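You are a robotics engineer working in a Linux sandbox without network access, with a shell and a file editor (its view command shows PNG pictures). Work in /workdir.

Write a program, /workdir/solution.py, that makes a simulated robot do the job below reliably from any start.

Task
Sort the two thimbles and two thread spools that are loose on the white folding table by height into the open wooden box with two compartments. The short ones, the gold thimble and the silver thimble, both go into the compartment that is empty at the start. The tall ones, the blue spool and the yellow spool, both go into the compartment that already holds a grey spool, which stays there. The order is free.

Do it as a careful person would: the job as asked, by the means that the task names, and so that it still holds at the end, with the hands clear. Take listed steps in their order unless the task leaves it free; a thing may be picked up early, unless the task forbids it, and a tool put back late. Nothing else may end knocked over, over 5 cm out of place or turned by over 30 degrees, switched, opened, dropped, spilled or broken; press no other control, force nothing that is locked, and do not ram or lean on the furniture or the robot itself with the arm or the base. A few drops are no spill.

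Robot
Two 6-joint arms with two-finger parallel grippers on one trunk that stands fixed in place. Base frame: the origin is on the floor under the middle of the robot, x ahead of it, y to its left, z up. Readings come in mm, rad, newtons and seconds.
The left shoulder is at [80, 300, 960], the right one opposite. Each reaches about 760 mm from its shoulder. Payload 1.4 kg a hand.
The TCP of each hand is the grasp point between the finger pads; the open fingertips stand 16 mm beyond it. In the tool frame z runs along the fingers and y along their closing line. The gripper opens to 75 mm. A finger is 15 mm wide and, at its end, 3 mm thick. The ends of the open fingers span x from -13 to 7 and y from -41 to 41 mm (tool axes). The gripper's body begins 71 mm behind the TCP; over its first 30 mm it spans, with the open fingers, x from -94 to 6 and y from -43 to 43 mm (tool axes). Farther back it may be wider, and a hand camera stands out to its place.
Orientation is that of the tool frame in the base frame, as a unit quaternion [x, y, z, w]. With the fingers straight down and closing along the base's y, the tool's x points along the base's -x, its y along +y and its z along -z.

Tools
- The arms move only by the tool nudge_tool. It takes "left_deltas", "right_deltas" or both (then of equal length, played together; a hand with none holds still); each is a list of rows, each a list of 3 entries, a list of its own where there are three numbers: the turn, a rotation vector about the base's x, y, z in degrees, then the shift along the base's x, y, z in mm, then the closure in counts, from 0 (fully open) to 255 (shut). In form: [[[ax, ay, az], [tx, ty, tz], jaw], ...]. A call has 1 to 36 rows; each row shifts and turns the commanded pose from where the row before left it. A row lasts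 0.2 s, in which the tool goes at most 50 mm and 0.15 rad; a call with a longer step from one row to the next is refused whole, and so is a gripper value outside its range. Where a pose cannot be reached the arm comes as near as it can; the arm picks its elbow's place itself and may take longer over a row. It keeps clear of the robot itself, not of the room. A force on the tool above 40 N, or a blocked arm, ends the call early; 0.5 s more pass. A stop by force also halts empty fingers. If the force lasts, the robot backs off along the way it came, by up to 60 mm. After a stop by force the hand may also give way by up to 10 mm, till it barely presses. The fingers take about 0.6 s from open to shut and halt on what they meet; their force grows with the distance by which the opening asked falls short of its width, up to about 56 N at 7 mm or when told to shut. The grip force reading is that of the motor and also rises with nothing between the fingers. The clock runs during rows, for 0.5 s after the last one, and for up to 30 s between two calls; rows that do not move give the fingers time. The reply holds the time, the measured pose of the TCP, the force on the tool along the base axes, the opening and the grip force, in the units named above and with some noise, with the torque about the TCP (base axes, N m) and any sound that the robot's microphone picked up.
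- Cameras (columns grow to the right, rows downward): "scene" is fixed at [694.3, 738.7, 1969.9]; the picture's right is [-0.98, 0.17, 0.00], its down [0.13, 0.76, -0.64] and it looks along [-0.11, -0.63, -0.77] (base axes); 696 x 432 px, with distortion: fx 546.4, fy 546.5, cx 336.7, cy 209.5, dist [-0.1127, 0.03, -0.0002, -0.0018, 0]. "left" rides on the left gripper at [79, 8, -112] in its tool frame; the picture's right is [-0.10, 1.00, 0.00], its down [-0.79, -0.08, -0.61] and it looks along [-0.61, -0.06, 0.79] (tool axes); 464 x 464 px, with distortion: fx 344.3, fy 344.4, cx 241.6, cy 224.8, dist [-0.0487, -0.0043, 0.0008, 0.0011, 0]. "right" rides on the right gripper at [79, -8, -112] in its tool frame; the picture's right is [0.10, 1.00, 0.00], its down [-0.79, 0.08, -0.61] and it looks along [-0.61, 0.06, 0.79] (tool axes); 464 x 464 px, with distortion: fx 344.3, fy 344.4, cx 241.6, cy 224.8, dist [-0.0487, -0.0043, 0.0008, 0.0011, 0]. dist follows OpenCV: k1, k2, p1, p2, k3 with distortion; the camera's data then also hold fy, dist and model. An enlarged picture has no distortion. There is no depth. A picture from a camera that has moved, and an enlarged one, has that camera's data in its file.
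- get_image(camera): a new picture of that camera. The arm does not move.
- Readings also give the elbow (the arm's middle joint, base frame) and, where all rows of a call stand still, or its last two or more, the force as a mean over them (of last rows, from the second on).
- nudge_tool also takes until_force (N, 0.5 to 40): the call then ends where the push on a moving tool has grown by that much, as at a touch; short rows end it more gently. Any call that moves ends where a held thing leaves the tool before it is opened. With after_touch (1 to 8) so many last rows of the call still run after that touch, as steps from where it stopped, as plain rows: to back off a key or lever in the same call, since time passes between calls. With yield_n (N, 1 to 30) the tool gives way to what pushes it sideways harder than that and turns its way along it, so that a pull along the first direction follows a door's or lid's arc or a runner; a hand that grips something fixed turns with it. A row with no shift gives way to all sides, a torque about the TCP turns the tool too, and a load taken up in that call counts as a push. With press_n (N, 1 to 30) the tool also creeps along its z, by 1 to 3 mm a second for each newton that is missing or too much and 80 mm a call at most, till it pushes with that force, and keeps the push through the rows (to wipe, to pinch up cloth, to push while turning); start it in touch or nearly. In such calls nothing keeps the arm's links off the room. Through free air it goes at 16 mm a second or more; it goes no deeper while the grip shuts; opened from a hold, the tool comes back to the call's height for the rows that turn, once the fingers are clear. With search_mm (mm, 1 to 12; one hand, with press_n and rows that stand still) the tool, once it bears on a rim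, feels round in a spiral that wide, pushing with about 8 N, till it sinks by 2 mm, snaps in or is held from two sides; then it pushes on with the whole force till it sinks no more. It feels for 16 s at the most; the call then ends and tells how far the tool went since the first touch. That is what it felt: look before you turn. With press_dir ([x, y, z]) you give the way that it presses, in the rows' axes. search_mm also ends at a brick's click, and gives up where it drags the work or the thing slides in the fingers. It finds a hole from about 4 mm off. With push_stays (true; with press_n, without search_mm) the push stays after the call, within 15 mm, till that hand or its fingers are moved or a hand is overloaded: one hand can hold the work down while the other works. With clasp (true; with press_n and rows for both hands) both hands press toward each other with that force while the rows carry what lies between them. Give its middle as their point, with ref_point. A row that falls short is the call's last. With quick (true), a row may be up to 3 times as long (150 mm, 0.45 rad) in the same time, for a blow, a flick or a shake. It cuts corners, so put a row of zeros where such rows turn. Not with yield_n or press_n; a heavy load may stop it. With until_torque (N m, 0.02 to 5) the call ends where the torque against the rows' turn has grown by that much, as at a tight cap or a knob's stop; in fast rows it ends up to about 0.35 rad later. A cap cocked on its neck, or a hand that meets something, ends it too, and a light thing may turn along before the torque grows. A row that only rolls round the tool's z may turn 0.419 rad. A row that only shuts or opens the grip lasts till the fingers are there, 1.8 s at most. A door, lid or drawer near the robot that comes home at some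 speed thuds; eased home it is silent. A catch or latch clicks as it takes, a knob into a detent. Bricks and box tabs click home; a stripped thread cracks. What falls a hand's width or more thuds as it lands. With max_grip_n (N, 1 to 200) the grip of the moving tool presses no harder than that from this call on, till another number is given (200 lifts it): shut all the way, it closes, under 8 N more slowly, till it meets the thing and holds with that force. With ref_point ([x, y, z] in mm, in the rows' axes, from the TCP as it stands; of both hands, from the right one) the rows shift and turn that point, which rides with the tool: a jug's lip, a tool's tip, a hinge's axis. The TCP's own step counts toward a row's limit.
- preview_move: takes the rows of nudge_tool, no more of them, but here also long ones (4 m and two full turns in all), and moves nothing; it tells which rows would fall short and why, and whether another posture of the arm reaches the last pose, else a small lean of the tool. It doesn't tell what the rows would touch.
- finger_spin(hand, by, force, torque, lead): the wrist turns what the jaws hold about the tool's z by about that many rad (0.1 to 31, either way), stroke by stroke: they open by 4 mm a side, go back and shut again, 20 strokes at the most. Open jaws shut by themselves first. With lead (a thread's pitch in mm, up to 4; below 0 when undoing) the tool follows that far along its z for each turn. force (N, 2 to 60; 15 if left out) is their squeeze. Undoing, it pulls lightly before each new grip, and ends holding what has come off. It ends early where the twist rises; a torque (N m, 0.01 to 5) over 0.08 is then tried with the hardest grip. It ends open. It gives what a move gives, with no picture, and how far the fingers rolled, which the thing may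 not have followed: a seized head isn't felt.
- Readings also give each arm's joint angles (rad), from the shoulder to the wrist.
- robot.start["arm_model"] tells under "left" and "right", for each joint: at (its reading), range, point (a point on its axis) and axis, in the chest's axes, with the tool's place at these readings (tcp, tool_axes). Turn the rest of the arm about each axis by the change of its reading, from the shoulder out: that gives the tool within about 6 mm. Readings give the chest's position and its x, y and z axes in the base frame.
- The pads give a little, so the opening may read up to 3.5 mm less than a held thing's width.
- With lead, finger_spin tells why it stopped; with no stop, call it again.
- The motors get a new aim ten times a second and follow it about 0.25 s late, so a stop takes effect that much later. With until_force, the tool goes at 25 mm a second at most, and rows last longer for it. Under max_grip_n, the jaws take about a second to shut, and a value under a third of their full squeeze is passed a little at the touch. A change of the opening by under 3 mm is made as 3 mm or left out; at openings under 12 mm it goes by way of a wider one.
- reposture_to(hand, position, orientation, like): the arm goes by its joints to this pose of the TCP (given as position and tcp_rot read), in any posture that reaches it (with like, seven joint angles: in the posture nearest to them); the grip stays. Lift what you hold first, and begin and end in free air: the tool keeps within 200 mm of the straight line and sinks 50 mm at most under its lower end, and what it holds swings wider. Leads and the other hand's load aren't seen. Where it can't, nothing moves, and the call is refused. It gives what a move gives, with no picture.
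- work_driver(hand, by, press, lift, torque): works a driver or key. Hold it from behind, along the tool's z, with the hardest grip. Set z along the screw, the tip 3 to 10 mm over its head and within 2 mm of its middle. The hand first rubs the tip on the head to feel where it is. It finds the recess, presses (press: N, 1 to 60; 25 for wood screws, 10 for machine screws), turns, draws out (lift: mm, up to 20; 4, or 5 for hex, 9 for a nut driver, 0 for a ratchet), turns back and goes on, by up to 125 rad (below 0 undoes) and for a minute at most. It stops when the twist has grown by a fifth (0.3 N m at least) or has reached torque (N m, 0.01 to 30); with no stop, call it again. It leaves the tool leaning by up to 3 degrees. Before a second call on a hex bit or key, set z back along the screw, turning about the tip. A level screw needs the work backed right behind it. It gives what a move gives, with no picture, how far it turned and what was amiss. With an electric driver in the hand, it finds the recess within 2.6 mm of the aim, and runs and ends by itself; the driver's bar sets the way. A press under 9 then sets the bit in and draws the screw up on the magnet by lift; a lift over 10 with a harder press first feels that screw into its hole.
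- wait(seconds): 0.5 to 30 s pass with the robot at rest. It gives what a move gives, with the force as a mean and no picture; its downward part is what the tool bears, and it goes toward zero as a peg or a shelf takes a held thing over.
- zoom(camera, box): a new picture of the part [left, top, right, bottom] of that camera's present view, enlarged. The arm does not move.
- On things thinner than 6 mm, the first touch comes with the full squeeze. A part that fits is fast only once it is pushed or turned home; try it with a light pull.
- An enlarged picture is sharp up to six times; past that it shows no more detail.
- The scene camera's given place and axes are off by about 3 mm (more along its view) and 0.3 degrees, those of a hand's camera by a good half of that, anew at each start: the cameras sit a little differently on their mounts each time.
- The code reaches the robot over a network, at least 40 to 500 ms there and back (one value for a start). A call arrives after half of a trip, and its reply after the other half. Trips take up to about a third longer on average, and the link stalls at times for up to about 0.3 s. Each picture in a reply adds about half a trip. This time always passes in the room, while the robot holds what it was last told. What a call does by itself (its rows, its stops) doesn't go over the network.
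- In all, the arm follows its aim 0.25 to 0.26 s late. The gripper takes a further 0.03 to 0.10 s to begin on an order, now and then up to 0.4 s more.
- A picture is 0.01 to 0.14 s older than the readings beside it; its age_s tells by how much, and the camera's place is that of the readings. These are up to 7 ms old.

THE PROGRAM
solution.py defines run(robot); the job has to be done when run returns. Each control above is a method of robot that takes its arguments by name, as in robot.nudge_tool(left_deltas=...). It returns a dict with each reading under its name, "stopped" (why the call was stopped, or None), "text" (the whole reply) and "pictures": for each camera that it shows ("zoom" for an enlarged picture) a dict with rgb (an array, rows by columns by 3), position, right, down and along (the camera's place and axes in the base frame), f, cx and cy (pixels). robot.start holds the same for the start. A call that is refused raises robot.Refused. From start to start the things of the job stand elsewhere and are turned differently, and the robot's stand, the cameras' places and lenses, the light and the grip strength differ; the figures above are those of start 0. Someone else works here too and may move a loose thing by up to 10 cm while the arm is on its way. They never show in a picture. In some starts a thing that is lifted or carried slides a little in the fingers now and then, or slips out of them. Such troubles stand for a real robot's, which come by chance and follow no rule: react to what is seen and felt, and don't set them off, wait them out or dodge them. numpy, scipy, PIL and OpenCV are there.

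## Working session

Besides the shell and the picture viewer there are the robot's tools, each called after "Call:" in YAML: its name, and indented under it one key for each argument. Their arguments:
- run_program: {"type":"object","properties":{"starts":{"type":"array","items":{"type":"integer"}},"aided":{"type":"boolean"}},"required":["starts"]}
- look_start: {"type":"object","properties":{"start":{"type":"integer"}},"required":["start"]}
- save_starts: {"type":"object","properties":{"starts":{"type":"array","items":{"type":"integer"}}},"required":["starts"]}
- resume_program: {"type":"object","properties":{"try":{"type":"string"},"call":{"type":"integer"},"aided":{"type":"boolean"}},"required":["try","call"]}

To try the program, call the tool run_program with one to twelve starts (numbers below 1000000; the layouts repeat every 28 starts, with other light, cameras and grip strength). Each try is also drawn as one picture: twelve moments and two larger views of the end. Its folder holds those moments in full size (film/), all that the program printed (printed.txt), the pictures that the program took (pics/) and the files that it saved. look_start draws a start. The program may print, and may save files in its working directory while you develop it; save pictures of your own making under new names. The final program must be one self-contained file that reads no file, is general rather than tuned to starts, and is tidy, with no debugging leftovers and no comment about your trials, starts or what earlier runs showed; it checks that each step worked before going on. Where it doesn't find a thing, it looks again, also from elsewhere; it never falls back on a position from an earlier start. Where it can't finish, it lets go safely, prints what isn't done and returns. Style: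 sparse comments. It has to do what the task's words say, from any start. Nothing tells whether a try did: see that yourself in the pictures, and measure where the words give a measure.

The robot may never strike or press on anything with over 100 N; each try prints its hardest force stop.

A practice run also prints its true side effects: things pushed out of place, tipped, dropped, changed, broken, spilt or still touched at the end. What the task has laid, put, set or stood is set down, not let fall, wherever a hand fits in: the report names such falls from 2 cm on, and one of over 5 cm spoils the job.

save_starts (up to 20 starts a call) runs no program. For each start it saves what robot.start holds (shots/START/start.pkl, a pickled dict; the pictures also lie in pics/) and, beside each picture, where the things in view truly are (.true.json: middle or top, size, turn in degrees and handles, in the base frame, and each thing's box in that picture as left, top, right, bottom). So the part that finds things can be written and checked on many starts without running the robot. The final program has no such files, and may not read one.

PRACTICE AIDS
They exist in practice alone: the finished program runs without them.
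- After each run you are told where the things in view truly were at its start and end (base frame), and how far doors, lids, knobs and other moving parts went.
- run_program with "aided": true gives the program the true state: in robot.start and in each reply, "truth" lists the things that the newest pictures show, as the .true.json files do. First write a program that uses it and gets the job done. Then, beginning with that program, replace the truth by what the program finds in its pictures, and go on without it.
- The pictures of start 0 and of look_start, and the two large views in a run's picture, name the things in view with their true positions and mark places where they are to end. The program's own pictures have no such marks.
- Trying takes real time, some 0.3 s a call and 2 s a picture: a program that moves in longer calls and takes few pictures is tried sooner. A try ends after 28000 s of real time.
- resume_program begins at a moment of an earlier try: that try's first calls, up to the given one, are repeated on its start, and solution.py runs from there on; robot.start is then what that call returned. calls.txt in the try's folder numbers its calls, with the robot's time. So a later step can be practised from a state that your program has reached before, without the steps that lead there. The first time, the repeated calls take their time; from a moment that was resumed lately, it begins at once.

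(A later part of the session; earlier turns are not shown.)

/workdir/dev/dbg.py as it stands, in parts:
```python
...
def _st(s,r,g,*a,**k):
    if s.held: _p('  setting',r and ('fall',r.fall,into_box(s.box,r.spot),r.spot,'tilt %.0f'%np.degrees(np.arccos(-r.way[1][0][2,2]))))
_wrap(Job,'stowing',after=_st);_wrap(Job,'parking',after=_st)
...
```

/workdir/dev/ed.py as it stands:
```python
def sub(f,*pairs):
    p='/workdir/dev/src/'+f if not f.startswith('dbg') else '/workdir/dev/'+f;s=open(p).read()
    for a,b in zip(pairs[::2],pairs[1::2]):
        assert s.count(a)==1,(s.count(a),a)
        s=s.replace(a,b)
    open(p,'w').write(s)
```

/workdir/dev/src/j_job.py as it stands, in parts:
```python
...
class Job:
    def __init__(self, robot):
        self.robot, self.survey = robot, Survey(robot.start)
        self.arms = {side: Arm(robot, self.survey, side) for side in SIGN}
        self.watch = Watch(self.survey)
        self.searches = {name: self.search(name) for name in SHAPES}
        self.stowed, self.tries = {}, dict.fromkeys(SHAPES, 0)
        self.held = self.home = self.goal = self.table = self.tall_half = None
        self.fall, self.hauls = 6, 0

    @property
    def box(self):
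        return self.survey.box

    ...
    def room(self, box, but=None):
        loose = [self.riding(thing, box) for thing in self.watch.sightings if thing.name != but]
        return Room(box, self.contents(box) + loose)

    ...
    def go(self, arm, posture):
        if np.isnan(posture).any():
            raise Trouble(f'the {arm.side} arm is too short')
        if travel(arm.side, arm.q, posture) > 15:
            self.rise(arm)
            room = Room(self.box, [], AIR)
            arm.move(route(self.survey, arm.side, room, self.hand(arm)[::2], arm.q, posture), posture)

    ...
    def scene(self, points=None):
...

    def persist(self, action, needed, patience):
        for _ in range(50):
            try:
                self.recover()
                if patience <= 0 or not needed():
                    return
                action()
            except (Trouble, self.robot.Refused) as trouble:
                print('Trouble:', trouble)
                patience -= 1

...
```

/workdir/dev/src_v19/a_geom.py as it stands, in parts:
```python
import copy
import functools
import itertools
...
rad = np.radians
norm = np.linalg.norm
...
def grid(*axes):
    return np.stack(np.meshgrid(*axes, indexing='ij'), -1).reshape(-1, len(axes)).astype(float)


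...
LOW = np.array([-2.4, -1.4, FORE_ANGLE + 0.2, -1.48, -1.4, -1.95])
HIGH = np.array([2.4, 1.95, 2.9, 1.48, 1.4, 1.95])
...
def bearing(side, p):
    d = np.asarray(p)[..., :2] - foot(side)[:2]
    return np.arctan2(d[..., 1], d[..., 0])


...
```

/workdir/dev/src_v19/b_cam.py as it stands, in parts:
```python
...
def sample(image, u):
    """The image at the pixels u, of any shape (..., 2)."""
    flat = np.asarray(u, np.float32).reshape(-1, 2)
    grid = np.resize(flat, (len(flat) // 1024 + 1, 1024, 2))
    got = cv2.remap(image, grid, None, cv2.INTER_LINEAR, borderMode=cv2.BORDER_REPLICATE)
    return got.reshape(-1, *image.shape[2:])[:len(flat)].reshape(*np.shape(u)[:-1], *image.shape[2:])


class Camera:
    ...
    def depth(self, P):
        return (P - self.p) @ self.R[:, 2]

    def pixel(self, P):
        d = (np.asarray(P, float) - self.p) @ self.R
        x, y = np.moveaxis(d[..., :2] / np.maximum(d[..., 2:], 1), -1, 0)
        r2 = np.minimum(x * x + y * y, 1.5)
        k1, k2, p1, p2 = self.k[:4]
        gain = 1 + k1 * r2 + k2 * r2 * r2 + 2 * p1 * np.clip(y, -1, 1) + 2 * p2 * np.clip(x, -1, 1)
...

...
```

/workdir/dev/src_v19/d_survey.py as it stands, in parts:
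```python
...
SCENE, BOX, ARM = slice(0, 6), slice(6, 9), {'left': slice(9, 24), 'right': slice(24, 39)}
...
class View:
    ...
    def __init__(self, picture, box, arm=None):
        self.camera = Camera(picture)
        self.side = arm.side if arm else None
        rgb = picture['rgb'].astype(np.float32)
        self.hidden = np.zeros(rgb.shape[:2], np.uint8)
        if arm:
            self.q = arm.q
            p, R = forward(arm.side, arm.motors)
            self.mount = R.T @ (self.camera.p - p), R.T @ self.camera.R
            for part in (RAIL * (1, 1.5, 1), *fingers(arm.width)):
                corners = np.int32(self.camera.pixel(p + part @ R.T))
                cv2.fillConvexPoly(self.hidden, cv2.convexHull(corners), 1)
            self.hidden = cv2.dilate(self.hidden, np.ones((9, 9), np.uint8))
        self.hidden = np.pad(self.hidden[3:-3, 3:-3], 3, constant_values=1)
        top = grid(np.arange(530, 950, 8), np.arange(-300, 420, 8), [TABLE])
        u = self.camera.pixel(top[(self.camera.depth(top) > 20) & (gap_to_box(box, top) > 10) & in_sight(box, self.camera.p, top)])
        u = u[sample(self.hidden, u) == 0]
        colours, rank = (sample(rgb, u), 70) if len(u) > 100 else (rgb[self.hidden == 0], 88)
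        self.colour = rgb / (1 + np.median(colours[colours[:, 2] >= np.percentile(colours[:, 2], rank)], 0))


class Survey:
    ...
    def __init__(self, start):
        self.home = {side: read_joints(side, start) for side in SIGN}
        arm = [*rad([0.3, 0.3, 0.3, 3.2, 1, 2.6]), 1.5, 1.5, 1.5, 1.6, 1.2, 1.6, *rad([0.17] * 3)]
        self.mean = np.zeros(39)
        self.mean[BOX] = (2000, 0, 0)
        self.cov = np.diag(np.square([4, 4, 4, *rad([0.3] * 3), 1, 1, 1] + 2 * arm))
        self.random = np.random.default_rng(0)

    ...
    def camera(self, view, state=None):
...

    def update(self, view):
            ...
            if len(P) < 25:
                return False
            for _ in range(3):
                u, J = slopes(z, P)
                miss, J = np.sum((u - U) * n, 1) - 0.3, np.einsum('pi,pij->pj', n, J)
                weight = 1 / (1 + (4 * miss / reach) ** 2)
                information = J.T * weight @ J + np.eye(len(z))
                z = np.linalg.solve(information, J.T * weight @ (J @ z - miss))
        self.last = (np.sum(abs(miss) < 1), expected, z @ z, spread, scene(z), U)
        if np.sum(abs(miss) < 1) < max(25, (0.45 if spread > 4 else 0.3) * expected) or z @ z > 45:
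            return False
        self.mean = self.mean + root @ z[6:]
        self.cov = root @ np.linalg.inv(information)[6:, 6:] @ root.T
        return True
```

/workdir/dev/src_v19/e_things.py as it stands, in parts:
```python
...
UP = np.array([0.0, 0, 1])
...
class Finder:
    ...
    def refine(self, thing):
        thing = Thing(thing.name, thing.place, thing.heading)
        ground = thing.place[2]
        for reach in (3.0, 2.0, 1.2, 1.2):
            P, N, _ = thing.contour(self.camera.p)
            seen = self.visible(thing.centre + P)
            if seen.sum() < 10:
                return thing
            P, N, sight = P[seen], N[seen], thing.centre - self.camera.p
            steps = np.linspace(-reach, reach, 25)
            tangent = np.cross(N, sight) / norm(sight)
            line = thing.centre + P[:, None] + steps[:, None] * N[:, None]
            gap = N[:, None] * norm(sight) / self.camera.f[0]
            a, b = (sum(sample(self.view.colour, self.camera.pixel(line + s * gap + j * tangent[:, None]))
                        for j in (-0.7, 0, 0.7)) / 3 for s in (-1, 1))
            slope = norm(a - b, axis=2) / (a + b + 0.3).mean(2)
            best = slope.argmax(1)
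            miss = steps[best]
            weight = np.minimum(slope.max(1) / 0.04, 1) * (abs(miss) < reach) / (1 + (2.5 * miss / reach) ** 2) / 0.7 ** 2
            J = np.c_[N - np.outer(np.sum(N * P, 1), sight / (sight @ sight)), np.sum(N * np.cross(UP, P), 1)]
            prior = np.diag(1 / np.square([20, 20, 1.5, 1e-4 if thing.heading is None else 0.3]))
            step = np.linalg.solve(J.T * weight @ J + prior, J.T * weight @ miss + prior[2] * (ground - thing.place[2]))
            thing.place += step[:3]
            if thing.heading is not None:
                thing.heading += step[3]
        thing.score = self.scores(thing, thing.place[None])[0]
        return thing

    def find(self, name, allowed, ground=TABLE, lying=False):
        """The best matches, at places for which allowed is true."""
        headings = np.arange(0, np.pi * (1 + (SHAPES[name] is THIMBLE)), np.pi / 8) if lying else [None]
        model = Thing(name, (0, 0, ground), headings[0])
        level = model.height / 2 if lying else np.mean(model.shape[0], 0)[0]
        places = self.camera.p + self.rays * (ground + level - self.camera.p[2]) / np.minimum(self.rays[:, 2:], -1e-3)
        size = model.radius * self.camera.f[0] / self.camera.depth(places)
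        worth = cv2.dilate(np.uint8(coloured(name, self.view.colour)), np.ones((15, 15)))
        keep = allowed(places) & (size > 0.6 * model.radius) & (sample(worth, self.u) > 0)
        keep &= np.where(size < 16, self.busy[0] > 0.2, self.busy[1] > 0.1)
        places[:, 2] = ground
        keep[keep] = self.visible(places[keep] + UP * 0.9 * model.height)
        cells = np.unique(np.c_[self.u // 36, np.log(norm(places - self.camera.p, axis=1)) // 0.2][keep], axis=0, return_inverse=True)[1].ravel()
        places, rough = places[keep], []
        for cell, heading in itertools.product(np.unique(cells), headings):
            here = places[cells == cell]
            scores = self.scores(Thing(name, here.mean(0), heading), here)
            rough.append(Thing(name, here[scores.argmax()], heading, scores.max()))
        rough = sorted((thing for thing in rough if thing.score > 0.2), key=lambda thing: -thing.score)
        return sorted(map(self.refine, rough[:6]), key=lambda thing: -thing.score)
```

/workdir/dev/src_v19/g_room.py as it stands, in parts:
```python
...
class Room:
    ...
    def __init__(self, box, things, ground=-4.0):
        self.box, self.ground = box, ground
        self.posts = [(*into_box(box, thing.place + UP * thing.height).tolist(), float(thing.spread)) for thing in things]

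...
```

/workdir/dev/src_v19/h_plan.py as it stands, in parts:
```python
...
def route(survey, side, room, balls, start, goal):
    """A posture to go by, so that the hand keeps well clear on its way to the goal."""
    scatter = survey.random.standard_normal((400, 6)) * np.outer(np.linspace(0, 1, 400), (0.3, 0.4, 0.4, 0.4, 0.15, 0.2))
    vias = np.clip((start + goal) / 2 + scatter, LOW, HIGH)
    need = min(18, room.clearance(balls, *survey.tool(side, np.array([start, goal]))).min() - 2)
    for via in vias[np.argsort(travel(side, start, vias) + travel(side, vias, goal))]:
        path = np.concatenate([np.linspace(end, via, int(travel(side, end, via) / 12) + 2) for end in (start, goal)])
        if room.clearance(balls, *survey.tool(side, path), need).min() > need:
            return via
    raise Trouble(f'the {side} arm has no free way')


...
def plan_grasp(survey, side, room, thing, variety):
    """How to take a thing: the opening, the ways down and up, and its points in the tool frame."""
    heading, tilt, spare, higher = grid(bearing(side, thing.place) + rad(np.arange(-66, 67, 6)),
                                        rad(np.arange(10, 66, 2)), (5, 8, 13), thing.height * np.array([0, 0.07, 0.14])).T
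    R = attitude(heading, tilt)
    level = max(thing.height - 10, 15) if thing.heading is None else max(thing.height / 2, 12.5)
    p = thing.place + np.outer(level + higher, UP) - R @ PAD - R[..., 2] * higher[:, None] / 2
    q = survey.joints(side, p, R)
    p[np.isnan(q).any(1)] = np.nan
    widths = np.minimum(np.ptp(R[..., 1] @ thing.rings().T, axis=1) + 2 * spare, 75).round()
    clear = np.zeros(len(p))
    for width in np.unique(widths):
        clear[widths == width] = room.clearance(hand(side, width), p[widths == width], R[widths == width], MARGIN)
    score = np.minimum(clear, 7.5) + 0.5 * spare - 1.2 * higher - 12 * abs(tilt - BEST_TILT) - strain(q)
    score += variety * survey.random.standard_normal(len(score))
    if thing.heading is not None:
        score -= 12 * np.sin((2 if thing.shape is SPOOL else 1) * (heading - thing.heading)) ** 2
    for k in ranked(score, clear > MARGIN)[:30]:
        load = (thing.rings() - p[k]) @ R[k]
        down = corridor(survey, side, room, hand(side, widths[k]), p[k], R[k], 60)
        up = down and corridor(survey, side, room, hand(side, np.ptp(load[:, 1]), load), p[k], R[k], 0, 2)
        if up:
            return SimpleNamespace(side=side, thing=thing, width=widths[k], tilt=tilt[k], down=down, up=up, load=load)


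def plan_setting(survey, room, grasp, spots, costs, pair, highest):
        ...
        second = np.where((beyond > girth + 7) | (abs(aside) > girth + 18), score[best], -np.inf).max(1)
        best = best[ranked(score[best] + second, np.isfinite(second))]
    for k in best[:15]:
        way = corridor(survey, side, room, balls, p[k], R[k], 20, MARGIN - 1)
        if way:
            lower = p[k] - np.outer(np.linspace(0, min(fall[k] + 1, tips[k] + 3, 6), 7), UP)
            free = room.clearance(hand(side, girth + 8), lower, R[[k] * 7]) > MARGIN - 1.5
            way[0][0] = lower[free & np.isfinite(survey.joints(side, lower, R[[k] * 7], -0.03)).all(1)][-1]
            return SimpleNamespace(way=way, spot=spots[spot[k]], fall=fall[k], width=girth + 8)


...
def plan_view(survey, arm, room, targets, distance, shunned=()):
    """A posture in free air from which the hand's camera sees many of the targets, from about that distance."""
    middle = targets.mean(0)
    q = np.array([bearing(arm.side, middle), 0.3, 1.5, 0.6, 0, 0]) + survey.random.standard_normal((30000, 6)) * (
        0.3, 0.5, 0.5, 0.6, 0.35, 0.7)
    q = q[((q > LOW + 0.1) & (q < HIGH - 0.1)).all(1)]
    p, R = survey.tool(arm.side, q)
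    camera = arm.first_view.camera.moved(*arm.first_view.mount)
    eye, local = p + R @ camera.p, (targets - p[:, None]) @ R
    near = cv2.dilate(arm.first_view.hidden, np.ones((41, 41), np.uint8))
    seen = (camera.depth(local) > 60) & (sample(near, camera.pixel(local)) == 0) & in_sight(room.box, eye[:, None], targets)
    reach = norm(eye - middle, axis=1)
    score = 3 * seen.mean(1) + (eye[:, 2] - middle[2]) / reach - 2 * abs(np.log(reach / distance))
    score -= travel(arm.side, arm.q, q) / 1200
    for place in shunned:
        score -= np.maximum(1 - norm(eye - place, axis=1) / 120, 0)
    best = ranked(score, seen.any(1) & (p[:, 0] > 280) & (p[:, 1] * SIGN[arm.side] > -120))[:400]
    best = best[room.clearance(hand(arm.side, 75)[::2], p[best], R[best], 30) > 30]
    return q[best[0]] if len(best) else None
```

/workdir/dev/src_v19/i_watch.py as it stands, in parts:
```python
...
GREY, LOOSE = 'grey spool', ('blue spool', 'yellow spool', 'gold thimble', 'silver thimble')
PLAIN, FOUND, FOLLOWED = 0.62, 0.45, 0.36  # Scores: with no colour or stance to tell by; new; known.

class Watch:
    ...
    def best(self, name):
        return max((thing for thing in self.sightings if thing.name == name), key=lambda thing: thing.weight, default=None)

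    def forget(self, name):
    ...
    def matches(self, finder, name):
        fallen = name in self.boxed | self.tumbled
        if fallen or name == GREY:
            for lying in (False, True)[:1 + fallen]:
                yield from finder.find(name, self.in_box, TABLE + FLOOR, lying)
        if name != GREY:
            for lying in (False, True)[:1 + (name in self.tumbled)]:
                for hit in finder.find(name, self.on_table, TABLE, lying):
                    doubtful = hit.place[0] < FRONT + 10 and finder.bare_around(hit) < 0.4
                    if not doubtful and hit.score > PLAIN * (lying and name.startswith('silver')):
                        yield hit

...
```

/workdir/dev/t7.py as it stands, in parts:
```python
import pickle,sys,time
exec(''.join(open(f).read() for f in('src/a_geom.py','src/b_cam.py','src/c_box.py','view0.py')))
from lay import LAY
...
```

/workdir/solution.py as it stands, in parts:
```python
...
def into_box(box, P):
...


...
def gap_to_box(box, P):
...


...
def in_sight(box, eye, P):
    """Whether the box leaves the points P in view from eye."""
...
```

```bash
cd /workdir/dev; python - <<'E'
from ed import sub
sub('a_geom.py',
"import copy\n",
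'''"""Sorts two thimbles and two spools into the compartments of a wooden box.

The box's outline calibrates the cameras and the arms; the things are found by contour and colour. Where the hand
can't reach the floor of a compartment, the box is slid nearer and afterwards back to its place.
"""
import copy
''')
sub('b_cam.py',
"""    grid = np.resize(flat, (len(flat) // 1024 + 1, 1024, 2))
    got = cv2.remap(image, grid, None,""",
"""    rows = np.resize(flat, (len(flat) // 1024 + 1, 1024, 2))
    got = cv2.remap(image, rows, None,""")
sub('d_survey.py',
"""        u = self.camera.pixel(top[(self.camera.depth(top) > 20) & (gap_to_box(box, top) > 10) & in_sight(box, self.camera.p, top)])
""",
"""        top = top[(self.camera.depth(top) > 20) & (gap_to_box(box, top) > 10) & in_sight(box, self.camera.p, top)]
        u = self.camera.pixel(top)
""",
"""        self.last = (np.sum(abs(miss) < 1), expected, z @ z, spread, scene(z), U)
""","",
"""        self.mean[BOX] = (2000, 0, 0)
""",
"""        self.mean[BOX] = (2000, 0, 0)  # Out of the way until it is found.
""")
sub('e_things.py',
"""(1 + (2.5 * miss / reach) ** 2) / 0.7 ** 2""","""(1 + (2.5 * miss / reach) ** 2) / 0.49""",
"""        cells = np.unique(np.c_[self.u // 36, np.log(norm(places - self.camera.p, axis=1)) // 0.2][keep], axis=0, return_inverse=True)[1].ravel()
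""",
"""        cells = np.c_[self.u // 36, np.log(norm(places - self.camera.p, axis=1)) // 0.2]
        cells = np.unique(cells[keep], axis=0, return_inverse=True)[1].ravel()
""")
sub('g_room.py',
"""[(*into_box(box, thing.place + UP * thing.height).tolist(), float(thing.spread)) for thing in things]""",
"""[(*into_box(box, it.place + UP * it.height).tolist(), float(it.spread)) for it in things]""")
sub('h_plan.py',
"""    scatter = survey.random.standard_normal((400, 6)) * np.outer(np.linspace(0, 1, 400), (0.3, 0.4, 0.4, 0.4, 0.15, 0.2))
    vias = np.clip((start + goal) / 2 + scatter, LOW, HIGH)
""",
"""    scatter = np.outer(np.linspace(0, 1, 400), (0.3, 0.4, 0.4, 0.4, 0.15, 0.2))
    vias = np.clip((start + goal) / 2 + scatter * survey.random.standard_normal(scatter.shape), LOW, HIGH)
""",
"""    heading, tilt, spare, higher = grid(bearing(side, thing.place) + rad(np.arange(-66, 67, 6)),
                                        rad(np.arange(10, 66, 2)), (5, 8, 13), thing.height * np.array([0, 0.07, 0.14])).T
""",
"""    heading, tilt, spare, higher = grid(bearing(side, thing.place) + rad(np.arange(-66, 67, 6)),
                                        rad(np.arange(10, 66, 2)), (5, 8, 13), np.arange(3) * 0.07 * thing.height).T
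""",
"""    seen = (camera.depth(local) > 60) & (sample(near, camera.pixel(local)) == 0) & in_sight(room.box, eye[:, None], targets)
""",
"""    seen = (camera.depth(local) > 60) & (sample(near, camera.pixel(local)) == 0)
    seen &= in_sight(room.box, eye[:, None], targets)
""",
"""spot=spots[spot[k]], fall=fall[k], width""","""spot=spots[spot[k]], width""")
sub('i_watch.py',
"""        return max((thing for thing in self.sightings if thing.name == name), key=lambda thing: thing.weight, default=None)
""",
"""        return max((it for it in self.sightings if it.name == name), key=lambda it: it.weight, default=None)
""",
"PLAIN, FOUND, FOLLOWED = 0.62, 0.45, 0.36  # Scores: with no colour or stance to tell by; new; known.",
"FOUND, FOLLOWED, CERTAIN = 0.45, 0.36, 0.62",
"hit.score > PLAIN * (lying and name.startswith('silver')):",
"hit.score > CERTAIN * (lying and name.startswith('silver')):")
sub('j_job.py',
"""            except (Trouble, self.robot.Refused) as trouble:
                print('Trouble:', trouble)
""",
"""            except Exception as trouble:
                print('Trouble:', trouble)
""",
"""        self.fall, self.hauls = 6, 0
""",
"""        self.fall, self.hauls = 6, 0  # fall: how far above a compartment's floor the plans may let go.
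""",
"""    def persist(self, action, needed, patience):
""",
"""    def persist(self, action, needed, patience):
        \"\"\"Repeats the action while it is needed, through so many troubles.\"\"\"
""")
sub('dbg.py',"('fall',r.fall,into_box","('fall',0,into_box")
E
awk 'length>120{print FILENAME": "FNR": "length}' src/*.py
cat > final.sh <<'E'
cd /workdir/dev; cat src/*.py > ../solution.py; python -m py_compile ../solution.py; md5sum ../solution.py
E
OMP_NUM_THREADS=1 timeout 500 python sim.py '[3,8,22]' 3 1. 1. | cut -c1-400; sh final.sh; grep -n "#" ../solution.py | grep -v -- "-----"; grep -nE "open\(|pickle|import |truth|print" ../solution.py; sed -n '/^    def step/,$p' ../solution.py
```

```text
3 OK cpu32 t363 L:silv park[575 200] f-1 l0 R:blue moved blue->[510. -94.] [the blue spool is not where it was] haul[657  20] L:silv slip silv->[651.  68.] [the silver thimble slipped out] L:gold in f2 l4 R:blue in f0 l4 haul[652  48] haul[632  50] R:yell in f10 l18 haul[767  50]
8 OK cpu4 t161 L:silv in f2 l0 L:gold in f2 l4 L:blue in f2 l12 L:yell in f-0 l2
22 OK cpu11 t282 L:gold park[575 305] f-1 l0 haul[670 140] L:silv moved silv->[558.  89.] [the silver thimble is not where it was] L:silv in f2 l0 L:gold in f2 l0 L:blue slip blue->[676.  59.] [the blue spool slipped out] L:yell in f7 l18 haul[780  50]
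27113f8b2f9c639a74f8a2997863d6d1  ../solution.py
16:TABLE, FRONT = 840.0, 520.0  # The table's height, and how far off its front edge may be.
304:        self.mean[BOX] = (2000, 0, 0)  # Out of the way until it is found.
396:# Convex parts as (height, radius) rings; the first one bears the colour.
402:LINING = 10.0  # Things sink into the box's lining by this much; fingertips don't.
979:        self.fall, self.hauls = 6, 0  # fall: how far above a compartment's floor the plans may let go.
6:import copy
7:import functools
8:import itertools
9:from types import SimpleNamespace
11:import cv2
12:import numpy as np
13:from scipy.spatial import ConvexHull
14:from scipy.spatial.transform import Rotation
1429:                print('Trouble:', trouble)
1445:        print('Giving up:', trouble)
1447:        print(f'Not done: the {name} is not in its compartment.')
1449:        print('Not done: the box is not back in its place.')
    def step(self):
        if self.held:
            return self.unload()
        things = [thing for thing in map(self.find, self.todo) if thing]
        if not things:
            raise Trouble('nothing more was found')
        for thing in things:
            if self.watch.half(thing) == self.half(thing.name):
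                return self.stow(thing)
        grasps = {}
        for thing in sorted(things, key=lambda it: (self.tries[it.name] // 3, it.shape is SPOOL, it.place[0])):
            grasps[thing] = self.grasps(thing, self.box)
            for grasp in grasps[thing]:
                if self.stowing(grasp, self.box, self.fall):
                    return self.take(grasp)
        self.draw_near(grasps)

    def recover(self):
        """Notes a thing that has slipped out, and brings the hands into free air."""
        if self.held and not self.holds(self.held):
            self.lose(self.held.thing.name, self.arms[self.held.side].pose[0])
            self.held = None
        for arm in self.arms.values():
            self.rise(arm)
            if arm.width < 20 and not self.held:
                arm.grip(60)

    def persist(self, action, needed, patience):
        """Repeats the action while it is needed, through so many troubles."""
        for _ in range(50):
            try:
                self.recover()
                if patience <= 0 or not needed():
                    return
                action()
            except Exception as trouble:
                print('Trouble:', trouble)
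                patience -= 1

    def work(self):
        self.persist(self.get_to_know, lambda: self.tall_half is None, 2)
        self.persist(self.step, lambda: self.tall_half and (self.held or any(map(self.find, self.todo))), 14)
        self.persist(self.put_back, lambda: self.held, 3)
        self.persist(lambda: self.haul(self.home), lambda: self.box_astray() and not self.held, 4)
        self.rest()


def run(robot):
    job = Job(robot)
    try:
        job.work()
    except (Trouble, robot.Refused) as trouble:
        print('Giving up:', trouble)
    for name in job.todo:
        print(f'Not done: the {name} is not in its compartment.')
    if job.box_astray():
        print('Not done: the box is not back in its place.')
```

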